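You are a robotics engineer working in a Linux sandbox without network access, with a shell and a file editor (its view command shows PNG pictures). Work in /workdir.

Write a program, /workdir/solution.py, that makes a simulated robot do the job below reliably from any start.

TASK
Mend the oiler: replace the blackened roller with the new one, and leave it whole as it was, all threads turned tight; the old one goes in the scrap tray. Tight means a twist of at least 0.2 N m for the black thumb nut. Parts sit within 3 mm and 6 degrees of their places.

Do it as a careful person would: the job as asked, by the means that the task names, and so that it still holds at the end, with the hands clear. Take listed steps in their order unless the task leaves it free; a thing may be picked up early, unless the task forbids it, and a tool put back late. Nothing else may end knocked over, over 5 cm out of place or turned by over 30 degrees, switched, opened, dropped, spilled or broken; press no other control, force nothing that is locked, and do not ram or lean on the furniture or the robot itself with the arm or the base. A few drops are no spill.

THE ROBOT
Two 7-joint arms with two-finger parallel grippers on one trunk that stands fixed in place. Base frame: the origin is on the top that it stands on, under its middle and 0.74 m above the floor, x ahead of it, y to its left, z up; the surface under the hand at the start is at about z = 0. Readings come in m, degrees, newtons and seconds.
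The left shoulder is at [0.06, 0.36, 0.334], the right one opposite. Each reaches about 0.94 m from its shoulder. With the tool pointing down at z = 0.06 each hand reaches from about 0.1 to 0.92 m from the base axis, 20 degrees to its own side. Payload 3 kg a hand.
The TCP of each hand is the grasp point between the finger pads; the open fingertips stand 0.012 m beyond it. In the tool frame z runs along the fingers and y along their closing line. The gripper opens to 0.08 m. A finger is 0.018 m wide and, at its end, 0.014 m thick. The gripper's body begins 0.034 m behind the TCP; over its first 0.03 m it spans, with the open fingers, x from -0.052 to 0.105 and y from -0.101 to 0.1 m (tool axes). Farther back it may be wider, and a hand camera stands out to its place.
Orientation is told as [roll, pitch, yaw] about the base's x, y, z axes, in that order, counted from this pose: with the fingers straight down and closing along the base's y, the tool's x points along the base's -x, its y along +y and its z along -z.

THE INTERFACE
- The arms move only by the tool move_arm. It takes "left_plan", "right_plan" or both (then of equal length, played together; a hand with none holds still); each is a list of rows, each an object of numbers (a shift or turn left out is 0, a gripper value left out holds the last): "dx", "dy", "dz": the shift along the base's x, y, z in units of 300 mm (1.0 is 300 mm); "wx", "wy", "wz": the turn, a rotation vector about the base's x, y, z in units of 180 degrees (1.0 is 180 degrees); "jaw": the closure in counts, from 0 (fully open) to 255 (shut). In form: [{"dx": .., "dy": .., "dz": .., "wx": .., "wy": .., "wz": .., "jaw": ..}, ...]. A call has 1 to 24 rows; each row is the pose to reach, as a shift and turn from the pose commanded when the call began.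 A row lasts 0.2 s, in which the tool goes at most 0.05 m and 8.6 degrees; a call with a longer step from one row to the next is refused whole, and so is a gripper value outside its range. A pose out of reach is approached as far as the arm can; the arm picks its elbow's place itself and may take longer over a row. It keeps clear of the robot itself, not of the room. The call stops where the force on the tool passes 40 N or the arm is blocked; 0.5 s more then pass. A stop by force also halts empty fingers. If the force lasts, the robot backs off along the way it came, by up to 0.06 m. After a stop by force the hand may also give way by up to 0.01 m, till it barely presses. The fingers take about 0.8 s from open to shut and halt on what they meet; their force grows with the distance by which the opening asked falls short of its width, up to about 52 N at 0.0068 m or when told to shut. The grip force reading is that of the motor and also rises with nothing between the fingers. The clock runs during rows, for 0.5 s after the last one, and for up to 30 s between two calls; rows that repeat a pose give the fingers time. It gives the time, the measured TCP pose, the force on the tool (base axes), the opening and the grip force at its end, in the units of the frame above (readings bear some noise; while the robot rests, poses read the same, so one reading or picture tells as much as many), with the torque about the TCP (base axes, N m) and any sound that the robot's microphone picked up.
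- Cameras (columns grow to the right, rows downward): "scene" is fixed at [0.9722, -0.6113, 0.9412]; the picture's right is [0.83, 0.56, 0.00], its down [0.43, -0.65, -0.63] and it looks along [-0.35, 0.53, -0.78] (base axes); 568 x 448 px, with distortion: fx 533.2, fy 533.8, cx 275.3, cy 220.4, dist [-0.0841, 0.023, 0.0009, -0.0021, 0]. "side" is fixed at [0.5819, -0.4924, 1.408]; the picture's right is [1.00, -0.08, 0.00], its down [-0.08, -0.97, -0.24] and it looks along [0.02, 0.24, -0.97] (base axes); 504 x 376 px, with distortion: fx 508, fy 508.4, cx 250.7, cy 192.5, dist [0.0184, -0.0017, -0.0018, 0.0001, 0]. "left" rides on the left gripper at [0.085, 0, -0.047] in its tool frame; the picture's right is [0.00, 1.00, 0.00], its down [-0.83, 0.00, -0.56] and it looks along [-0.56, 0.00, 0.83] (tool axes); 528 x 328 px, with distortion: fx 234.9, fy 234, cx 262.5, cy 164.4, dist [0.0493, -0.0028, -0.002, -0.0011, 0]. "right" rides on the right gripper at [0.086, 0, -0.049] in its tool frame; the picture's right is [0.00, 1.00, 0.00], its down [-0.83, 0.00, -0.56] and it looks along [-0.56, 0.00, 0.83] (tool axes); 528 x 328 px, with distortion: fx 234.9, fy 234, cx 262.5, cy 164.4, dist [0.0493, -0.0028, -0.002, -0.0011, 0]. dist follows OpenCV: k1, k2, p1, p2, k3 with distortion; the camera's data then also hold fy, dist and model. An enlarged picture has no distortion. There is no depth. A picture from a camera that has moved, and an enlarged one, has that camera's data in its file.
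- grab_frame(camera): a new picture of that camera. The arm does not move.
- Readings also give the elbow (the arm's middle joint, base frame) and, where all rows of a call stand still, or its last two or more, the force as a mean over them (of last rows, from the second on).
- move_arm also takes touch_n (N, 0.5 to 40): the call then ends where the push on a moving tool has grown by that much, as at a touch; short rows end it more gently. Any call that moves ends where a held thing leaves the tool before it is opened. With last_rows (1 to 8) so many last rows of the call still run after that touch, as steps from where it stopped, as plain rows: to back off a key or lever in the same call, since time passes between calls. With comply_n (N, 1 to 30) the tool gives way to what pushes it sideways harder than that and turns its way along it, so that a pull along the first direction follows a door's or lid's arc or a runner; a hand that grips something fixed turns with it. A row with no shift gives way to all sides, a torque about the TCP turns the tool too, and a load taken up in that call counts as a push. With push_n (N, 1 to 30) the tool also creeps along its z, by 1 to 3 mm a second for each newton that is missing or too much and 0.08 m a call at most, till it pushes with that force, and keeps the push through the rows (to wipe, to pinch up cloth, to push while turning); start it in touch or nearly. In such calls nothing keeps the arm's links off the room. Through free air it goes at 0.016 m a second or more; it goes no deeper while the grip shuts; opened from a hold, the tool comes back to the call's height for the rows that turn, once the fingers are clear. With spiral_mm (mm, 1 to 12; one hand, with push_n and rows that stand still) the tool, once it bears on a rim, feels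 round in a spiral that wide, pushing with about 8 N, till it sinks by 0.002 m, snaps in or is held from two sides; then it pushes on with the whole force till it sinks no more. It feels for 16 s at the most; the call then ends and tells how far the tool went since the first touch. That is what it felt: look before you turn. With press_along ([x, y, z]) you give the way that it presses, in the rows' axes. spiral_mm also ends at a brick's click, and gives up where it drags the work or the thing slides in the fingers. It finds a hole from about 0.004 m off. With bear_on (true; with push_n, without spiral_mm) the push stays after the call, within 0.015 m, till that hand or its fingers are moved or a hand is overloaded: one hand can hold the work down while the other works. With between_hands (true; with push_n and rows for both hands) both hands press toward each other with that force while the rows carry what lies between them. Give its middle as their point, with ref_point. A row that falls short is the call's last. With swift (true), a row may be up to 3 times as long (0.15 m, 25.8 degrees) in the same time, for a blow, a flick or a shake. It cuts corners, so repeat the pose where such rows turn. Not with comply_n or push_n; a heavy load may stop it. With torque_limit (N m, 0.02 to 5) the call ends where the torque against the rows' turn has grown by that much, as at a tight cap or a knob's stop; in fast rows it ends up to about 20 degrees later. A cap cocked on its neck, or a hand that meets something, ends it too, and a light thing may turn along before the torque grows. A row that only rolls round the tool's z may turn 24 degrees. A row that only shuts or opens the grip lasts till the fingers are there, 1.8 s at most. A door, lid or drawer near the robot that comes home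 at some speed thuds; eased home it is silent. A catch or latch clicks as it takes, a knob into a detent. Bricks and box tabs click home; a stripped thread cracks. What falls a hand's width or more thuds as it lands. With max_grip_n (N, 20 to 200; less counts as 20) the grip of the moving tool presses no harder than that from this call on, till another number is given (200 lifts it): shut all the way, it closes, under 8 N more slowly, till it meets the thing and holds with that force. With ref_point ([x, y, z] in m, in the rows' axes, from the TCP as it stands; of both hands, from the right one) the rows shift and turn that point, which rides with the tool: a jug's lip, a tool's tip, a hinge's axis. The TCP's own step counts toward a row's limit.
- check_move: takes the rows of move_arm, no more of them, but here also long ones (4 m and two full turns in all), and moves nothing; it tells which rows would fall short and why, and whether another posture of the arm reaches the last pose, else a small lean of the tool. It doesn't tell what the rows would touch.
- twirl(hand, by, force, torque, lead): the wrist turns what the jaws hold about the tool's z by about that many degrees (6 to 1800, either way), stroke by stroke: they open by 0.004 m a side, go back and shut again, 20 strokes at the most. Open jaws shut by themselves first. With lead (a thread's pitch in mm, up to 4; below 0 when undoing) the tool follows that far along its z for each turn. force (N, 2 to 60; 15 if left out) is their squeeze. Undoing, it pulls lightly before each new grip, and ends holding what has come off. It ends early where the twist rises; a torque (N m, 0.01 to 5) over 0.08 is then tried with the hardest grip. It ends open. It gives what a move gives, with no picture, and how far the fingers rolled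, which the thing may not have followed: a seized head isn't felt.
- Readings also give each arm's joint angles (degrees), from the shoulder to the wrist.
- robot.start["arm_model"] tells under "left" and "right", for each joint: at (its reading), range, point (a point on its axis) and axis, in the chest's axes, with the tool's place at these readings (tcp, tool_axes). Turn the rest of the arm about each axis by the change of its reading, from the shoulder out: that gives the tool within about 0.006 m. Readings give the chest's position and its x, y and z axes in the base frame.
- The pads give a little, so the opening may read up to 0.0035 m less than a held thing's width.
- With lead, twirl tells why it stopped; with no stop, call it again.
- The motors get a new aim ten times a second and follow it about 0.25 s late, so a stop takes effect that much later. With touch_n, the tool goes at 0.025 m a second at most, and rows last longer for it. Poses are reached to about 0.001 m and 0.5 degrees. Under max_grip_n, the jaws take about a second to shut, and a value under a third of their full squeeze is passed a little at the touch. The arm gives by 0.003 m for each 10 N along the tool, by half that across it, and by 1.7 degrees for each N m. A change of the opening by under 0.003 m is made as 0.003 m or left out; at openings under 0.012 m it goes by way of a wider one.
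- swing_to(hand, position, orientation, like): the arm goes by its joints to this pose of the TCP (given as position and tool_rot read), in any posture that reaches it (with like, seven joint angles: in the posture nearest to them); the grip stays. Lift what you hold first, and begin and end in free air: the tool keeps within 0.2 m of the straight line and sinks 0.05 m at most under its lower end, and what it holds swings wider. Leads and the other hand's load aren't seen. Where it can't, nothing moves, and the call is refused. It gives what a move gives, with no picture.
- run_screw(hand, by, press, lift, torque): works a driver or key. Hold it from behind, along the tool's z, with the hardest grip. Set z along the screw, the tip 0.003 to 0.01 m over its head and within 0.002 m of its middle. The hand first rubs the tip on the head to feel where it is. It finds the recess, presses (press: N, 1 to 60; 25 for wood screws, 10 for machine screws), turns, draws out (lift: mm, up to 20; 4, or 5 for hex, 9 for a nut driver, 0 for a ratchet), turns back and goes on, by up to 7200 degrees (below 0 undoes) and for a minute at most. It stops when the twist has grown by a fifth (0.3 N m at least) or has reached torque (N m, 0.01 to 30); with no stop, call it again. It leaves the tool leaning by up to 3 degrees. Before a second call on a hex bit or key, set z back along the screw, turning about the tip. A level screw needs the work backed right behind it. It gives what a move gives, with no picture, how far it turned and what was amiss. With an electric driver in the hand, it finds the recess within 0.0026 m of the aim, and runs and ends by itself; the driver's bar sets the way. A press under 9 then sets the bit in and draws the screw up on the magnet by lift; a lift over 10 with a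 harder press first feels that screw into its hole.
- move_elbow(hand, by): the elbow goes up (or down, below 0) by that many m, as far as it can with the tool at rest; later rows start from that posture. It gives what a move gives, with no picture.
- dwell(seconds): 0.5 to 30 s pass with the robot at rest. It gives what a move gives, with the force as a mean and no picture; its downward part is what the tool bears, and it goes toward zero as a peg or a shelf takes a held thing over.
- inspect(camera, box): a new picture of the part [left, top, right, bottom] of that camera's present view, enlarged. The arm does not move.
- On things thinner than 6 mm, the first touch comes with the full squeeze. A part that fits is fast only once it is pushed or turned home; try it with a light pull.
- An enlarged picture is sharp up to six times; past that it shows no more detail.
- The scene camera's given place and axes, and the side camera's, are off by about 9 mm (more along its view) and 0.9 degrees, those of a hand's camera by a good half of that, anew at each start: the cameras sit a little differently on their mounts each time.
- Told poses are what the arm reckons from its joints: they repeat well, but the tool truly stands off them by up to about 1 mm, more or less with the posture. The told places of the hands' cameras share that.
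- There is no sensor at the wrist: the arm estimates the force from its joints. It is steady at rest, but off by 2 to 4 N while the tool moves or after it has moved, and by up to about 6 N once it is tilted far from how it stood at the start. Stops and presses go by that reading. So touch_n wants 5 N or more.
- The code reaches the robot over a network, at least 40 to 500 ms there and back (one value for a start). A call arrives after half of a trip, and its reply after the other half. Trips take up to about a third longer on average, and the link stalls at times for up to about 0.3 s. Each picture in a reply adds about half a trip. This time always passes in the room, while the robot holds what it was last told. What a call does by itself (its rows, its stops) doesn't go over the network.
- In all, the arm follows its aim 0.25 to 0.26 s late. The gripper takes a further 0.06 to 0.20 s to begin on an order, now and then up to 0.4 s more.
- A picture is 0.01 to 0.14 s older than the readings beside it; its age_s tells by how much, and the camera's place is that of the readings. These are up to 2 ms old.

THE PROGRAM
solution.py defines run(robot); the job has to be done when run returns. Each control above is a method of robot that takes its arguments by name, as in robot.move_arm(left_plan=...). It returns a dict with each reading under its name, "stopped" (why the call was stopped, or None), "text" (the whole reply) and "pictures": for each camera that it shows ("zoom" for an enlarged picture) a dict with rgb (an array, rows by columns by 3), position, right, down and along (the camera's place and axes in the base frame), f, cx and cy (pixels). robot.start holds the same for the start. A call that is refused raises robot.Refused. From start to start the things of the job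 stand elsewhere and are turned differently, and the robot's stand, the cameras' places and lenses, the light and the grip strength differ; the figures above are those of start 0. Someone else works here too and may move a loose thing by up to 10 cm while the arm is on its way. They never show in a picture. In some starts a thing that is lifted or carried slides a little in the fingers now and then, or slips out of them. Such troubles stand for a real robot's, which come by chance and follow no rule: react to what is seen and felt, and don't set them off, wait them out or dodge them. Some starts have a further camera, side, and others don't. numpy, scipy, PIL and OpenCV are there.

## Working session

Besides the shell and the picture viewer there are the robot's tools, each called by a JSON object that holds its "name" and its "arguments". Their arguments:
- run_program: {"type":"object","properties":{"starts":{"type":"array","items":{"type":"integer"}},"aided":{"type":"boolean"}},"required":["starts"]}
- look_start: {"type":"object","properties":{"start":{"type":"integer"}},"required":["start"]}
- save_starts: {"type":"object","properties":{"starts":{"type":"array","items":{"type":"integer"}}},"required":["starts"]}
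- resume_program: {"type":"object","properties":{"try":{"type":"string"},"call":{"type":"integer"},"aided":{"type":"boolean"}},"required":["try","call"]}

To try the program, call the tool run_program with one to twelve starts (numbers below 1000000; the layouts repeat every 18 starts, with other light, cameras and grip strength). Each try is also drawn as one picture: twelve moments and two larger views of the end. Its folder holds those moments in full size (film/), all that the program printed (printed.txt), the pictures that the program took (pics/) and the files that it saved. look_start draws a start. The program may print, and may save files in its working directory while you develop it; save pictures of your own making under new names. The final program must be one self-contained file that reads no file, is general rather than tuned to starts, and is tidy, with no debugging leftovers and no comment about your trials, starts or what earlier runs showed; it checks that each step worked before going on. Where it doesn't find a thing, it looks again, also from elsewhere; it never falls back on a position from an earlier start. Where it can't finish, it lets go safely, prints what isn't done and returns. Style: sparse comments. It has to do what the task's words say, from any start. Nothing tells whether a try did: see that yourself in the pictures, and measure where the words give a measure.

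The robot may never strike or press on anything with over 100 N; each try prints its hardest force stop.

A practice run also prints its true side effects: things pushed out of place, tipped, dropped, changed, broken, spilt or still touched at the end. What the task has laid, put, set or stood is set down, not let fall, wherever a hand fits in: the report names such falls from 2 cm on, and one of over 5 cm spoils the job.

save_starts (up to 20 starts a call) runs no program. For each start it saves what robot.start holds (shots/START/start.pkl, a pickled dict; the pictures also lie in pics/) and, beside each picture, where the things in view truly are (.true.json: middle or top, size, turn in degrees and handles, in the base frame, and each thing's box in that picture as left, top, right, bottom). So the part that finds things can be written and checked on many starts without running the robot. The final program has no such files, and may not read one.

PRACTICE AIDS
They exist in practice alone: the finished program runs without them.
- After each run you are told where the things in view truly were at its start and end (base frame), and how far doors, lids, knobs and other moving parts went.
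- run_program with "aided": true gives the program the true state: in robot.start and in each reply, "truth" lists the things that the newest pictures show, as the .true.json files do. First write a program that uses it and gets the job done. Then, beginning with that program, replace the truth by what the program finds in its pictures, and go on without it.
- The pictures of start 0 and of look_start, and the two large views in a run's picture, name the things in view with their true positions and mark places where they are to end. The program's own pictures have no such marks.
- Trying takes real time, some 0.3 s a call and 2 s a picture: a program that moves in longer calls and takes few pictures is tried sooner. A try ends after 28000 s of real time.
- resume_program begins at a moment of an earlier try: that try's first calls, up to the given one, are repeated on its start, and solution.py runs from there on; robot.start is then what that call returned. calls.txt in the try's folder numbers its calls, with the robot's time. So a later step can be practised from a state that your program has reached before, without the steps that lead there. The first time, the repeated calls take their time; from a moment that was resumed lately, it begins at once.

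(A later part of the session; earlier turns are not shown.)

View /workdir/runs/012_start3/film.png

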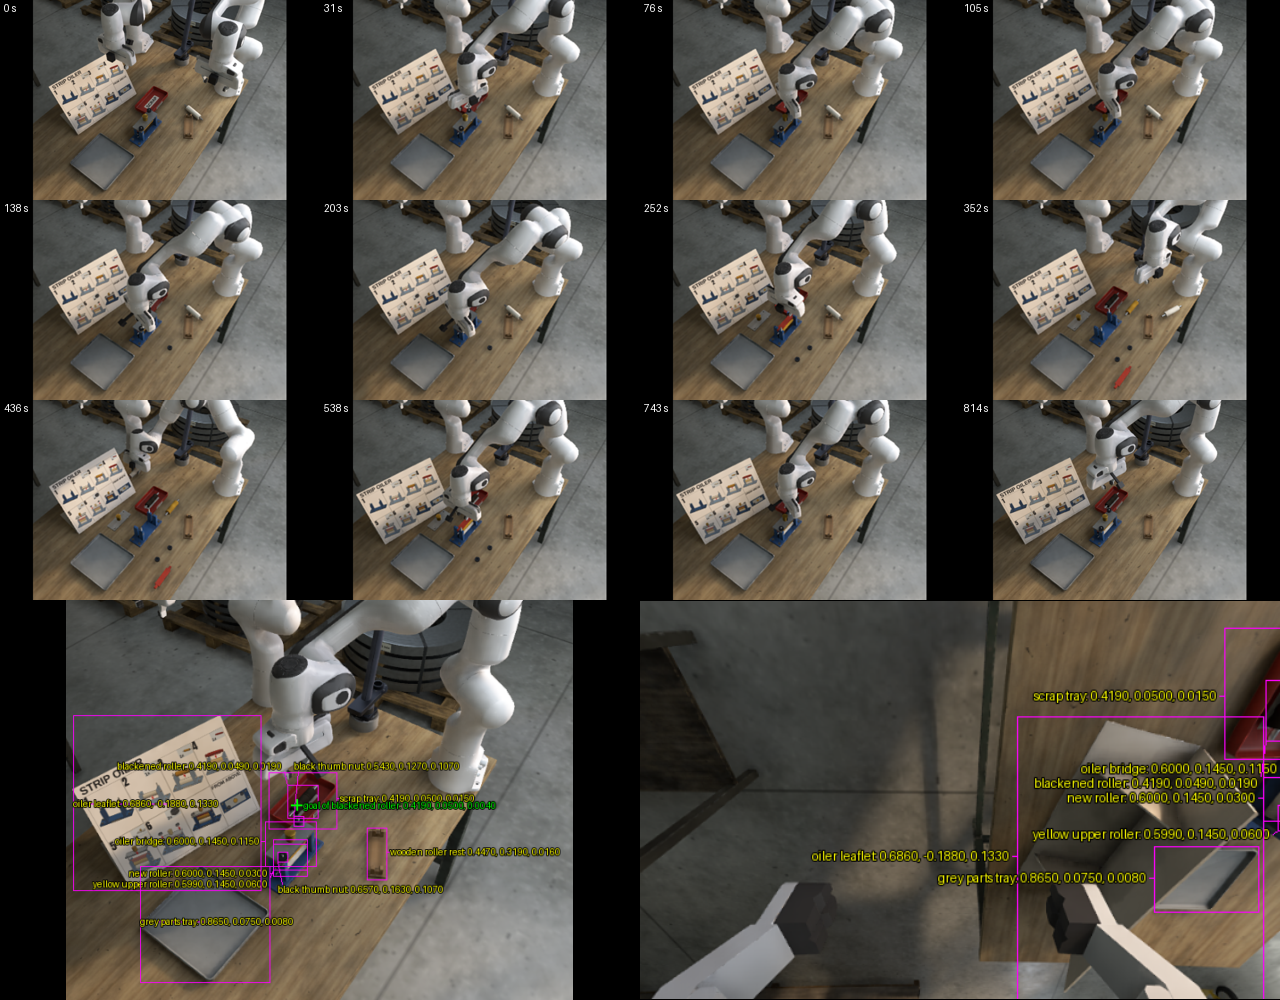

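```bash
cd /workdir; ls; wc -l src/*.py; cat src/a_core.py src/b_parts.py src/c_view.py
```

```text
__pycache__
build.sh
dev
lib0.py
pics
runs
shots
solution.py
src
start0
  117 src/a_core.py
   59 src/b_parts.py
  198 src/c_view.py
   49 src/d_table.py
  127 src/e_arm.py
  432 src/f_job.py
  982 total
"""Mends the strip oiler: takes it apart, swaps the lower roller and builds it up again."""
from copy import copy
from dataclasses import dataclass

import cv2
import numpy as np
from scipy.spatial import ConvexHull, KDTree
from scipy.spatial.transform import Rotation

CARRY = 0.165       # height of the TCP at which a held part clears the whole oiler
HIGH = 0.36         # height of the TCP at which the hand clears the leaflet


class Mishap(Exception):
    """A step did not work, but may be tried again."""


class Failure(Exception):
    """The job cannot go on."""


# ---------------------------------------------------------------- geometry

def frame(place=(0, 0, 0), yaw=0.0):
    pose = np.eye(4)
    pose[:3, :3] = Rotation.from_euler('z', yaw, degrees=True).as_matrix()
    pose[:len(place), 3] = place
    return pose


def motion(step):
    """Pose from a shift (m) and a rotation vector (rad)."""
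    pose = frame(step[:3])
    pose[:3, :3] = Rotation.from_rotvec(step[3:]).as_matrix()
    return pose


def lifted(pose, by):
    return frame((0, 0, by)) @ pose


def at_height(pose, height):
    return lifted(pose, height - pose[2, 3])


def apply(pose, points):
    return np.asarray(points, float) @ pose[:3, :3].T + pose[:3, 3]


def yaw_of(pose):
    return np.degrees(np.arctan2(pose[1, 0], pose[0, 0]))


def tilt_of(pose):
    return np.degrees(np.arccos(np.clip(pose[2, 2], -1, 1)))


def wrap(angle, period=360):
    return (angle + period / 2) % period - period / 2


def lattice(*axes):
    return np.stack(np.meshgrid(*axes, indexing='ij'), -1).reshape(-1, len(axes))


inverse = np.linalg.inv
norm = np.linalg.norm


class Solid:
    """The convex hull of some corners, with sample points along its edges."""

    def __init__(self, corners):
        hull = ConvexHull(corners)
        self.corners = hull.points
        self.planes = np.unique(hull.equations.round(7), axis=0)
        samples = []
        for i, k in np.ndindex(hull.neighbors.shape):
            sides = hull.equations[[i, hull.neighbors[i, k]]]
            bend = sides[0, :3] @ sides[1, :3]
            if i < hull.neighbors[i, k] and bend < 0.9999:
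                a, b = hull.points[np.delete(hull.simplices[i], k)]
                count = int(np.ceil(norm(b - a) / 0.002))
                samples += [(*(a + (b - a) * (n + 0.5) / count), *(b - a) / norm(b - a), *sides.ravel(), bend)
                            for n in range(count)]
        samples = np.array(samples)
        self.samples, self.sides, self.sharp = samples[:, :6], samples[:, 6:14].reshape(-1, 2, 4), samples[:, 14] < 0.5

    def edges(self, eye):
        facing = self.sides @ np.r_[eye, 1] > 0
        return self.samples[facing.any(1) & (self.sharp | ~facing.all(1))]

    def hides(self, points, eye):
        rate = (eye - points) @ self.planes[:, :3].T + 1e-12
        cross = -(points @ self.planes[:, :3].T + self.planes[:, 3] + 0.0002) / rate
        return np.where(rate < 0, cross, 0).max(1).clip(0) < np.where(rate > 0, cross, 1).min(1)


def box(x, y, z):
    """A box between two values along each axis; a single value is a half width."""
    return Solid(lattice(*[(-span, span) if np.isscalar(span) else span for span in (x, y, z)]))


def rod(radius, ends, chamfer=0.0, centre=(0, 0), axis=2):
    angles = np.linspace(0, 2 * np.pi, 36 if radius > 0.008 else 20, endpoint=False)
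    circle = np.c_[np.cos(angles), np.sin(angles)]
    rings = {(ends[0], radius - chamfer), (ends[0] + chamfer, radius),
             (ends[1] - chamfer, radius), (ends[1], radius - chamfer)}
    return Solid(np.vstack([np.insert(centre + r * circle, axis, level, 1) for level, r in sorted(rings)]))


def contour(shape, eye):
    """The points of a shape's edges that are seen from the eye, and their directions."""
    edges = np.vstack([solid.edges(eye) for solid in shape])
    for solid in shape:
        edges = edges[~solid.hides(edges[:, :3], eye)]
    return edges[:, :3], edges[:, 3:]


# ---------------------------------------------------------------- the things of the job

@dataclass(eq=False)
class Part:
    """A loose thing; its origin is the middle of its underside, with x along its length."""
    name: str
    shape: list
    colour: tuple           # least and most log(R/G), log(B/G) and log(G), counted from the table's
    patch: tuple            # half length, half width and height of the coloured area seen from above
    width: float = 0.0      # between the fingers
    grasp: float = 0.0      # height of the TCP over the origin
    pose: np.ndarray = None
    seat: np.ndarray = None


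SHEEN = ((-0.08, -0.16, -1.3), (0.08, 0.15, 0.8))
WOOD = ((-0.055, -0.12, -1.3), (0.055, 0.09, 0.6))
WHITE = ((-0.24, 0.06, 0.0), (-0.02, 0.36, 2.0))
YELLOW = ((0.0, -2.0, -1.3), (0.45, -0.35, 2.0))
RED = ((0.4, -0.5, -2.2), (1.6, 0.6, 1.0))
BLUE = ((-1.3, 0.48, -2.0), (-0.3, 1.5, 1.0))
STEEL = ((-0.3, 0.1, -0.9), (-0.04, 0.45, 2.0))
BLACK = ((-0.36, 0.14, -3.0), (-0.06, 0.6, 0.1))
SOOT = ((-0.2, -0.05, -3.0), (0.12, 0.4, -0.5))

STUDS = np.array([[-0.057, -0.018], [0.057, 0.018]])
STUD_TOP, POST_TOP, BASE_TOP, TRAY_FLOOR = 0.118, 0.092, 0.0095, 0.004
BASE = [box(0.1, 0.036, (0, BASE_TOP))]
POSTS = [box((x, x + 0.013), (y, y + 0.0225), (BASE_TOP, POST_TOP))
         for x in (-0.0635, 0.0505) for y in (-0.028, 0.0055)]
FRAME = BASE + POSTS + [rod(0.003, (POST_TOP, STUD_TOP), centre=stud) for stud in STUDS]
ROLLER = [rod(radius, ends, 0.001, (0, 0.015), axis=0)
          for radius, ends in ((0.015, (-0.048, 0.048)), (0.005, (0.0475, 0.072)), (0.005, (-0.072, -0.0475)))]
WICK = [box(0.0478, 0.0118, (0.005, 0.0148)), box(0.046, 0.01, (0, 0.005)),
        box((0.0478, 0.0658), 0.005, (0.005, 0.0148)), box((-0.0658, -0.0478), 0.005, (0.005, 0.0148))]
TRAY = [box(0.055, 0.018, (TRAY_FLOOR, TRAY_FLOOR + 0.0002)), box(0.099, 0.0535, (0.0288, 0.029))]


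def bridge_shape(z=0.0):
    return [box(0.07, 0.028, (z, z + 0.008)), rod(0.012, (z + 0.013, z + 0.042), 0.001),
            rod(0.014, (z + 0.042, z + 0.046), 0.001)]


def nut_shape(z=0.0, centre=(0, 0)):
    return [rod(0.012, (z + 0.004, z + 0.014), centre=centre)]


BRIDGE = bridge_shape() + [rod(0.0034, (0.0078, 0.008), centre=stud) for stud in STUDS]
NUT = nut_shape() + [rod(0.0033, (0.0138, 0.014))]
WHOLE = BASE + POSTS + bridge_shape(POST_TOP) + nut_shape(0.1, STUDS[0]) + nut_shape(0.1, STUDS[1])


def fingers(opening):
    """The fingers in the hand's frame: origin at the TCP, z up, and x the way that its camera looks."""
    profile = ((0.002, -0.013), (0.016, -0.013), (0.031, 0.025), (0.031, 0.04), (0.002, 0.04))
    return [Solid([(x, side * (opening / 2 + y), z) for x in (-0.0105, 0.0105) for y, z in profile])
            for side in (-1, 1)]


# ---------------------------------------------------------------- pictures

class View:
    """A picture with its camera; the mount is the correction of the camera's told place."""

    def __init__(self, picture, mount=np.eye(4), wood=None):
        self.rgb = np.asarray(picture['rgb'], np.float32)
        self.smooth = cv2.GaussianBlur(self.rgb, (0, 0), 0.7)
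        self.told = frame(picture['position'])
        self.told[:3, :3] = np.array([picture['right'], picture['down'], picture['along']]).T
        self.mount = mount
        self.focal = np.array([picture['f'], picture.get('fy', picture['f'])])
        self.centre = np.array([picture['cx'], picture['cy']])
        self.dist = picture.get('dist', np.zeros(5))
        self.usable = np.zeros(self.rgb.shape[:2], np.uint8)
        self.usable[2:-2, 2:-2] = 1
        red, green, blue = np.moveaxis(np.log(self.smooth + 4), 2, 0)
        tint = np.dstack([red - green, blue - green, green])
        self.wood = np.median(tint[(red - blue > 0.17) & (red - blue < 0.7)], 0) if wood is None else wood
        self.tint = tint - self.wood
        wooden = self.coloured(SHEEN)[..., None]
        nearby = cv2.blur(np.dstack([self.tint * wooden, wooden]), (71, 71))
        self.tint -= nearby[..., :3] / (nearby[..., 3:] + 0.03)

    @property
    def pose(self):
        return self.told @ self.mount

    def project(self, points, nudge=np.eye(4)):
        local = apply(inverse(self.pose @ nudge), points)
        x, y = np.moveaxis(local[..., :2] / np.maximum(local[..., 2:], 1e-3), -1, 0).clip(-3, 3)
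        k1, k2, p1, p2 = self.dist[:4]
        r = x * x + y * y
        gain = 1 + k1 * r.clip(0, 2) + k2 * r.clip(0, 2) ** 2
        bent = np.stack([x * gain + 2 * p1 * x * y + p2 * (r + 2 * x * x),
                         y * gain + 2 * p2 * x * y + p1 * (r + 2 * y * y)], -1)
        return bent * self.focal + self.centre

    def coloured(self, colour):
        return ((self.tint > colour[0]) & (self.tint < colour[1])).all(2).astype(np.float32)

    def without(self, shape, pose, margin=1):
        """This view with whatever the shape covers left out."""
        view = copy(self)
        view.usable = self.usable.copy()
        for solid in shape:
            outline = cv2.convexHull(self.project(apply(pose, solid.corners)).astype(np.int32))
            cv2.fillConvexPoly(view.usable, outline, 0)
            cv2.polylines(view.usable, [outline], True, 0, margin)
        return view

    @staticmethod
    def sample(image, pixels, how=cv2.INTER_LINEAR):
        return cv2.remap(image, pixels.astype(np.float32), None, how)

    def shows(self, pixels):
        return self.sample(self.usable, pixels, cv2.INTER_NEAREST) > 0


class Probe:
    """The contrast of a picture across the edges of a shape, within some pixels of where they should be."""

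    def __init__(self, view, shape, pose, reach):
        points, tangents = contour(shape, apply(inverse(pose), view.pose[:3, 3]))
        pixels = view.project(apply(pose, points))
        along = view.project(apply(pose, points + 1e-4 * tangents)) - pixels
        along /= norm(along, axis=1)[:, None] + 1e-12
        keep = view.shows(pixels[None])[0]
        if not keep.any():
            keep[0] = True
        self.view, self.points, self.pixels, along = view, points[keep], pixels[keep], along[keep]
        self.across = along[:, ::-1] * [1, -1]
        self.steps = np.arange(-reach - 1, reach + 1.1, 0.5)
        line = self.pixels[:, None] + self.steps[:, None] * self.across[:, None]
        colour = sum(view.sample(view.smooth, line + k * along[:, None]) for k in (-1.5, 0, 1.5)) / 3
        slope = norm(np.gradient(colour, 0.5, axis=1), axis=2) * 100 / (colour.mean(2) + 40)
        self.contrast = slope * view.shows(line)

    def shift(self, pose, nudge=np.eye(4)):
        return ((self.view.project(apply(pose, self.points), nudge) - self.pixels) * self.across).sum(1)

    def peaks(self):
        """Offset and weight of the best edge along each search line."""
        c = self.contrast
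        left, middle, right = c[:, :-2], c[:, 1:-1], c[:, 2:]
        steps = self.steps[1:-1]
        merit = ((middle > left) & (middle >= right)) * middle / (middle + 8) * np.exp(-(steps / steps[-1]) ** 2)
        rows, best = np.arange(len(c)), merit.argmax(1)
        left, middle, right = left[rows, best], middle[rows, best], right[rows, best]
        offset = steps[best] + (0.25 * (left - right) / np.minimum(left - 2 * middle + right, -1e-6)).clip(-0.25, 0.25)
        return offset, (merit.max(1) > 0) * middle ** 2 / (middle ** 2 + 16)

    def support(self):
        offset, weight = self.peaks()
        return float(np.mean(weight * np.exp(-offset ** 2 / 2))) if len(offset) >= 12 else 0.0


def derivative(function, spread):
    return np.array([function(step) - function(-step) for step in np.diag(spread) * 0.01]).T * 50


def solve(residual, weight, spread, scale):
    """Robust least squares; spread is the expected size of each unknown."""
    slope, start = derivative(residual, spread), residual(np.zeros(len(spread)))
    step = np.zeros(len(spread))
    for _ in range(8):
        trust = weight / (1 + ((start + slope @ step) / scale) ** 2)
        step = -np.linalg.solve(slope.T @ (slope * trust[:, None]) + np.eye(len(step)), slope.T @ (trust * start))
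    return step * spread


def spread_of(shift, turn):
    return np.r_[np.broadcast_to(shift, 3), np.radians(np.broadcast_to(turn, 3))]


def search(view, shape, pose, spread, count):
    """Distinct poses within the spread at which the shape's edges meet the most contrast."""
    draws = np.random.default_rng(0).uniform(-1, 1, (2500, 6))
    probe = Probe(view, shape, pose, 40)
    slope = derivative(lambda step: probe.shift(pose @ motion(step)), spread)
    blur = max(1.0, 0.08 * np.median(norm(slope, axis=1)))
    merit = cv2.GaussianBlur(probe.contrast / (probe.contrast + 8), (0, 1), 2 * blur)
    shifts = draws @ slope.T
    cells = (2 * (shifts - probe.steps[0])).round().astype(int).clip(0, len(probe.steps) - 1)
    merit = merit[np.arange(len(merit)), cells].mean(1)
    for _ in range(count):
        best = merit.argmax()
        merit[np.abs(shifts - shifts[best]).mean(1) < 1.5 * blur] = 0
        yield pose @ motion(draws[best] * spread)


def refine(view, shape, pose, spread):
    pose = next(search(view, shape, pose, spread * 0.3, 1))
    for reach in (4, 2.5, 2):
        probe = Probe(view, shape, pose, reach)
        offset, weight = probe.peaks()
        pose = pose @ motion(solve(lambda step: probe.shift(pose @ motion(step)) - offset, weight, spread, reach / 4))
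    return pose, Probe(view, shape, pose, 2).support()


def fit(view, shape, guess, spread, tries=3):
    """The pose of a shape near a guess, and the share of its edges that the picture bears out."""
    starts = [guess, *search(view, shape, guess, spread, tries)]
    return max((refine(view, shape, start, spread) for start in starts), key=lambda result: result[1])


def patches(view, colour, patch, level, centre, radius, count):
    """Places near the centre where a patch of that colour and size stands out, each with its score."""
    cell = max(0.002, radius / 160)
    steps = np.arange(-radius, radius, cell)
    points = lattice(centre[0] + steps, centre[1] + steps, [level + patch[2]]).reshape(len(steps), -1, 3)
    pixels = view.project(points)
    match = (2 * view.sample(view.coloured(colour), pixels) - 1) * view.shows(pixels)
    size = int((np.hypot(*patch[:2]) + 0.016) / cell)
    around = lattice(*[np.arange(-size, size + 1) * cell] * 2, [0]).reshape(2 * size + 1, -1, 3)
    yaws = np.arange(0, 180, 7.5) if patch[0] > patch[1] else [0]
    scores = []
    for yaw in yaws:
        beyond = (np.abs(apply(frame(yaw=-yaw), around)[..., :2]) - patch[:2]).max(2)
        inside, ring = beyond < 0, (beyond > 0.004) & (beyond < 0.014)
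        scores.append(cv2.filter2D(match, -1, inside / inside.sum() - ring / ring.sum(), borderType=0) / 2)
    best, turn = np.max(scores, 0), np.argmax(scores, 0)
    for _ in range(count):
        at = np.unravel_index(best.argmax(), best.shape)
        if best[at] < 0.3:
            return
        yield frame((*points[at][:2], level), yaws[turn[at]]), best[at]
        best[norm(points - points[at], axis=2) < 1.5 * patch[0]] = 0


def find(view, part, level, centre, radius):
    """Sightings of a part that rests at that level, as (pose, quality)."""
    for guess, score in patches(view, part.colour, part.patch, level, centre, radius, 3):
        spread = spread_of((0.008, 0.008, 0.001), (0, 0, 8 * (part.patch[0] > part.patch[1])))
        pose, support = fit(view, part.shape, guess, spread, 2)
        yield pose, np.sqrt(support * score)


def calibrate(views, shape, guesses):
    """Joint fit of a standing shape's pose and the mount of the hand camera that saw it."""
    pose, mount = frame(guesses[0][:2, 3], yaw_of(guesses[0])), views[0].mount
    spread = np.r_[spread_of((0.02, 0.02, 0), (0, 0, 5)), spread_of(0.01, 2)]
    for reach in (2, 3, 3, 2, 2):
        probes = [Probe(view, shape, guess, reach) for view, guess in zip(views, guesses)]
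        offset, weight = np.hstack([probe.peaks() for probe in probes])

        def residual(step):
            moved, nudge = pose @ motion(step[:6]), motion(step[6:])
            return np.hstack([probe.shift(moved, nudge) for probe in probes]) - offset

        step = solve(residual, weight, spread, reach / 3)
        pose, mount = pose @ motion(step[:6]), mount @ motion(step[6:])
        guesses = [pose] * len(views)
        for view in views:
            view.mount = mount
    return pose, mount, np.median([Probe(view, shape, pose, 2).support() for view in views])
```

```bash
cd /workdir; cat src/d_table.py src/e_arm.py
```

```text
class Table:
    """A map of how high the things on the table may stand; what has not been seen counts as cluttered."""
    CELL, CLUTTER, TALL = 0.0025, 0.033, 0.3

    def __init__(self, centre):
        steps = np.arange(-0.55, 0.55, self.CELL)
        self.points = lattice(centre[0] + steps, centre[1] + steps, [0]).reshape(len(steps), -1, 3)
        self.height = np.full(self.points.shape[:2], self.CLUTTER)

    def blobs(self, mask, area):
        _, labels, stats, _ = cv2.connectedComponentsWithStats(mask.astype(np.uint8))
        return mask & (stats[:, cv2.CC_STAT_AREA] * self.CELL ** 2 > area)[labels]

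    def update(self, view):
        pixels = view.project(self.points)
        eye = view.pose[:3, 3]
        seen = view.shows(pixels) & (norm(self.points[..., :2] - eye[:2], axis=2) < 1.5 * eye[2])
        seen = cv2.erode(seen.astype(np.uint8), np.ones((3, 3))) > 0
        tint = cv2.GaussianBlur(view.sample(view.tint, pixels), (0, 0), 0.8)
        edged = np.hypot(*np.gradient(tint[..., 2])) > 0.12
        cluttered = self.blobs(seen & (edged | ((tint < WOOD[0]) | (tint > WOOD[1])).any(2)), 1.5e-4)
        bright = seen & cluttered & (tint[..., 2] > 0.38) & (tint[..., 0] < 0.02)
        tall = self.blobs(cv2.morphologyEx(bright.astype(np.uint8), cv2.MORPH_CLOSE, np.ones((5, 5))) > 0, 0.015)
        self.height[seen & ~cluttered] = 0
        self.height[cluttered] = np.maximum(self.height, np.where(tall, self.TALL, self.CLUTTER))[cluttered]

    def block(self, place, radius):
        near = norm(self.points[..., :2] - place[:2], axis=2) < radius
        self.height[near] = np.maximum(self.height[near], self.CLUTTER)

    def tops(self):
        _, labels = cv2.connectedComponents((self.height == 0).astype(np.uint8))
        bare = labels == 1 + np.bincount(labels.ravel(), minlength=2)[1:].argmax()
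        return np.dstack([self.points[..., :2], np.maximum(self.height, self.CLUTTER)])[::2, ::2][~bare[::2, ::2]]


def blue_places(pictures):
    """The places on the table that look bluest in these pictures."""
    points = lattice(np.arange(0.2, 0.9, 0.005), np.arange(-0.5, 0.5, 0.005), [0.02]).reshape(140, -1, 3)
    blue = 0
    for view in map(View, pictures):
        pixels = view.project(points)
        blue = blue + cv2.GaussianBlur(view.sample(view.coloured(BLUE), pixels) * view.shows(pixels), (0, 0), 8)
    while blue.max() > 0.03:
        place = points[np.unravel_index(blue.argmax(), blue.shape)]
        yield place[:2]
        blue[norm(points - place, axis=2) < 0.2] = 0


# ---------------------------------------------------------------- the arm

def clearance(hand, opening, tops):
    """How far the hand at this pose stays from things of which the tops are given."""
    x, y, z = apply(inverse(hand), tops).T
    y, pad = np.abs(y), opening / 2
    blocks = ((-0.01, 0.01, pad, pad + 0.015, -0.012), (-0.01, 0.01, pad, pad + 0.022, 0.003),
              (-0.011, 0.011, pad, pad + 0.028, 0.016), (-0.021, 0.021, -1, 0.102, 0.034),
              (-0.031, 0.031, -1, 0.102, 0.045), (0.03, 0.053, -1, 0.017, 0.045),
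              (-0.111, -0.075, -1, 0.013, 0.042), (-0.085, -0.03, -1, 0.006, 0.068), (-0.08, 0.08, -1, 0.08, 0.11))
    return min(np.max([x0 - x, x - x1, y0 - y, y - y1, z0 - z], 0).min(initial=1) for x0, x1, y0, y1, z0 in blocks)


class Arm:
    def __init__(self, robot, side):
        self.robot, self.side, self.reading = robot, side, robot.start
        self.sign = 1 if side == 'left' else -1
        self.shoulder = np.array([0.06, 0.36 * self.sign, 0.334])

    @property
    def pose(self):
        pose = frame(self.reading[self.side + '_position'])
        pose[:3, :3] = Rotation.from_euler('xyz', self.reading[self.side + '_tool_rot'], degrees=True).as_matrix()
        return pose

    @property
    def height(self):
        return self.pose[2, 3]

    @property
    def opening(self):
        return self.reading[self.side + '_opening']

    @property
    def torque(self):
        return self.reading[self.side + '_ft_torque'][2]

    def bearing(self, place):
        return np.degrees(np.arctan2(place[1] - self.shoulder[1], place[0] - self.shoulder[0]))

    def twist(self, hand):
        """How far the last joint stands from the middle of its range, counter-clockwise from above."""
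        return wrap(yaw_of(hand) - self.bearing(hand[:2, 3]) + 45 * self.sign)

    def twisted(self, place, twist):
        return frame(place, self.bearing(place) - 45 * self.sign + twist)

    def slack(self, hand):
        """By how much the pose lies within the arm's reach."""
        up = hand[:3, 2]
        wrist = hand[:3, 3] + 0.21 * up - self.shoulder
        outward = wrist - (wrist @ up) * up
        span = norm(wrist - 0.088 * outward / norm(outward))
        return min(0.712 - span, span - 0.205, (150 - abs(self.twist(hand))) / 1000)

    def play(self, rows, **options):
        self.reading = self.robot.move_arm(**{self.side + '_plan': rows}, **options)
        if self.reading['stopped'] and 'touch_n' not in options:
            raise Mishap(self.reading['stopped'])

    @staticmethod
    def row(shift=(0, 0, 0), turn=(0, 0, 0)):
        return dict(zip(('dx', 'dy', 'dz', 'wx', 'wy', 'wz'), np.r_[np.divide(shift, 0.3), np.divide(turn, 180)].tolist()))

    @staticmethod
    def jaw(opening):
        return {'jaw': int(np.clip(round(255 * (1 - opening / 0.08)), 0, 255))}

    def go(self, goal, pace=0.035):
        """Moves along an arc round the shoulder, turning the way that the last joint allows."""
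        start = self.pose
        ends = np.array([(self.bearing(p[:2, 3]), norm(p[:2, 3] - self.shoulder[:2]), p[2, 3]) for p in (start, goal)])
        sweep, outward, rise = ends[1] - ends[0]
        turn = self.twist(goal) - self.twist(start) + sweep
        lean = Rotation.from_matrix((inverse(frame(yaw=turn) @ start) @ goal)[:3, :3]).as_rotvec()
        length = norm([np.radians(sweep) * ends[:, 1].max(), outward, rise])
        count = int(max(length / pace, (abs(turn) + np.degrees(norm(lean))) / 8.3)) + 1
        path = []
        for share in np.linspace(0, 1, count + 1):
            bearing, radius, height = ends[0] + share * (ends[1] - ends[0])
            pose = frame(yaw=share * turn) @ start @ motion(np.r_[0, 0, 0, share * lean])
            pose[:3, 3] = apply(frame(self.shoulder[:2], bearing), (radius, 0, height))
            path.append(pose)
        for first in range(0, count, 20):
            origin, *poses = path[first:first + 21]
            rows = [self.row(p[:3, 3] - origin[:3, 3],
                             Rotation.from_matrix(p[:3, :3] @ origin[:3, :3].T).as_rotvec(degrees=True)) for p in poses]
            self.play(rows + rows[-1:])

    def settle(self, goal):
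        for _ in range(3):
            error = inverse(self.pose) @ goal
            if norm(error[:3, 3]) < 0.0003 and abs(yaw_of(error)) < 0.2 and tilt_of(error) < 0.4:
                return
            self.go(goal)

    def rise(self, height=CARRY):
        if self.height < height - 0.005:
            self.go(at_height(self.pose, height), 0.02)

    def travel(self, goal, height=CARRY):
        self.rise(min(height, CARRY))
        self.go(at_height(goal, height))

    def lower(self, height):
        """Goes straight down to that height, or until the hand meets something."""
        for _ in range(3):
            drop = height - self.height
            count = min(int(-drop / 0.005) + 1, 23)
            if count < 1:
                return
            rows = [self.row((0, 0, max(drop, -0.115) * (k + 1) / count)) for k in range(count)]
            before = self.height
            self.play(rows + rows[-1:], touch_n=7)
            if self.height < height + 0.004 or self.height > before - 0.002:
                return

    def grip(self, opening):
        self.play([self.jaw(opening)])

    def spin(self, opening, angle, rise=0.0, step=23.0):
        """Sets the fingers, then rolls the hand."""
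        count = int(abs(angle) / step) + 1
        rows = [self.row((0, 0, rise * k / count), (0, 0, angle * k / count)) for k in range(1, count + 1)]
        self.play([self.jaw(opening)] + rows)
```

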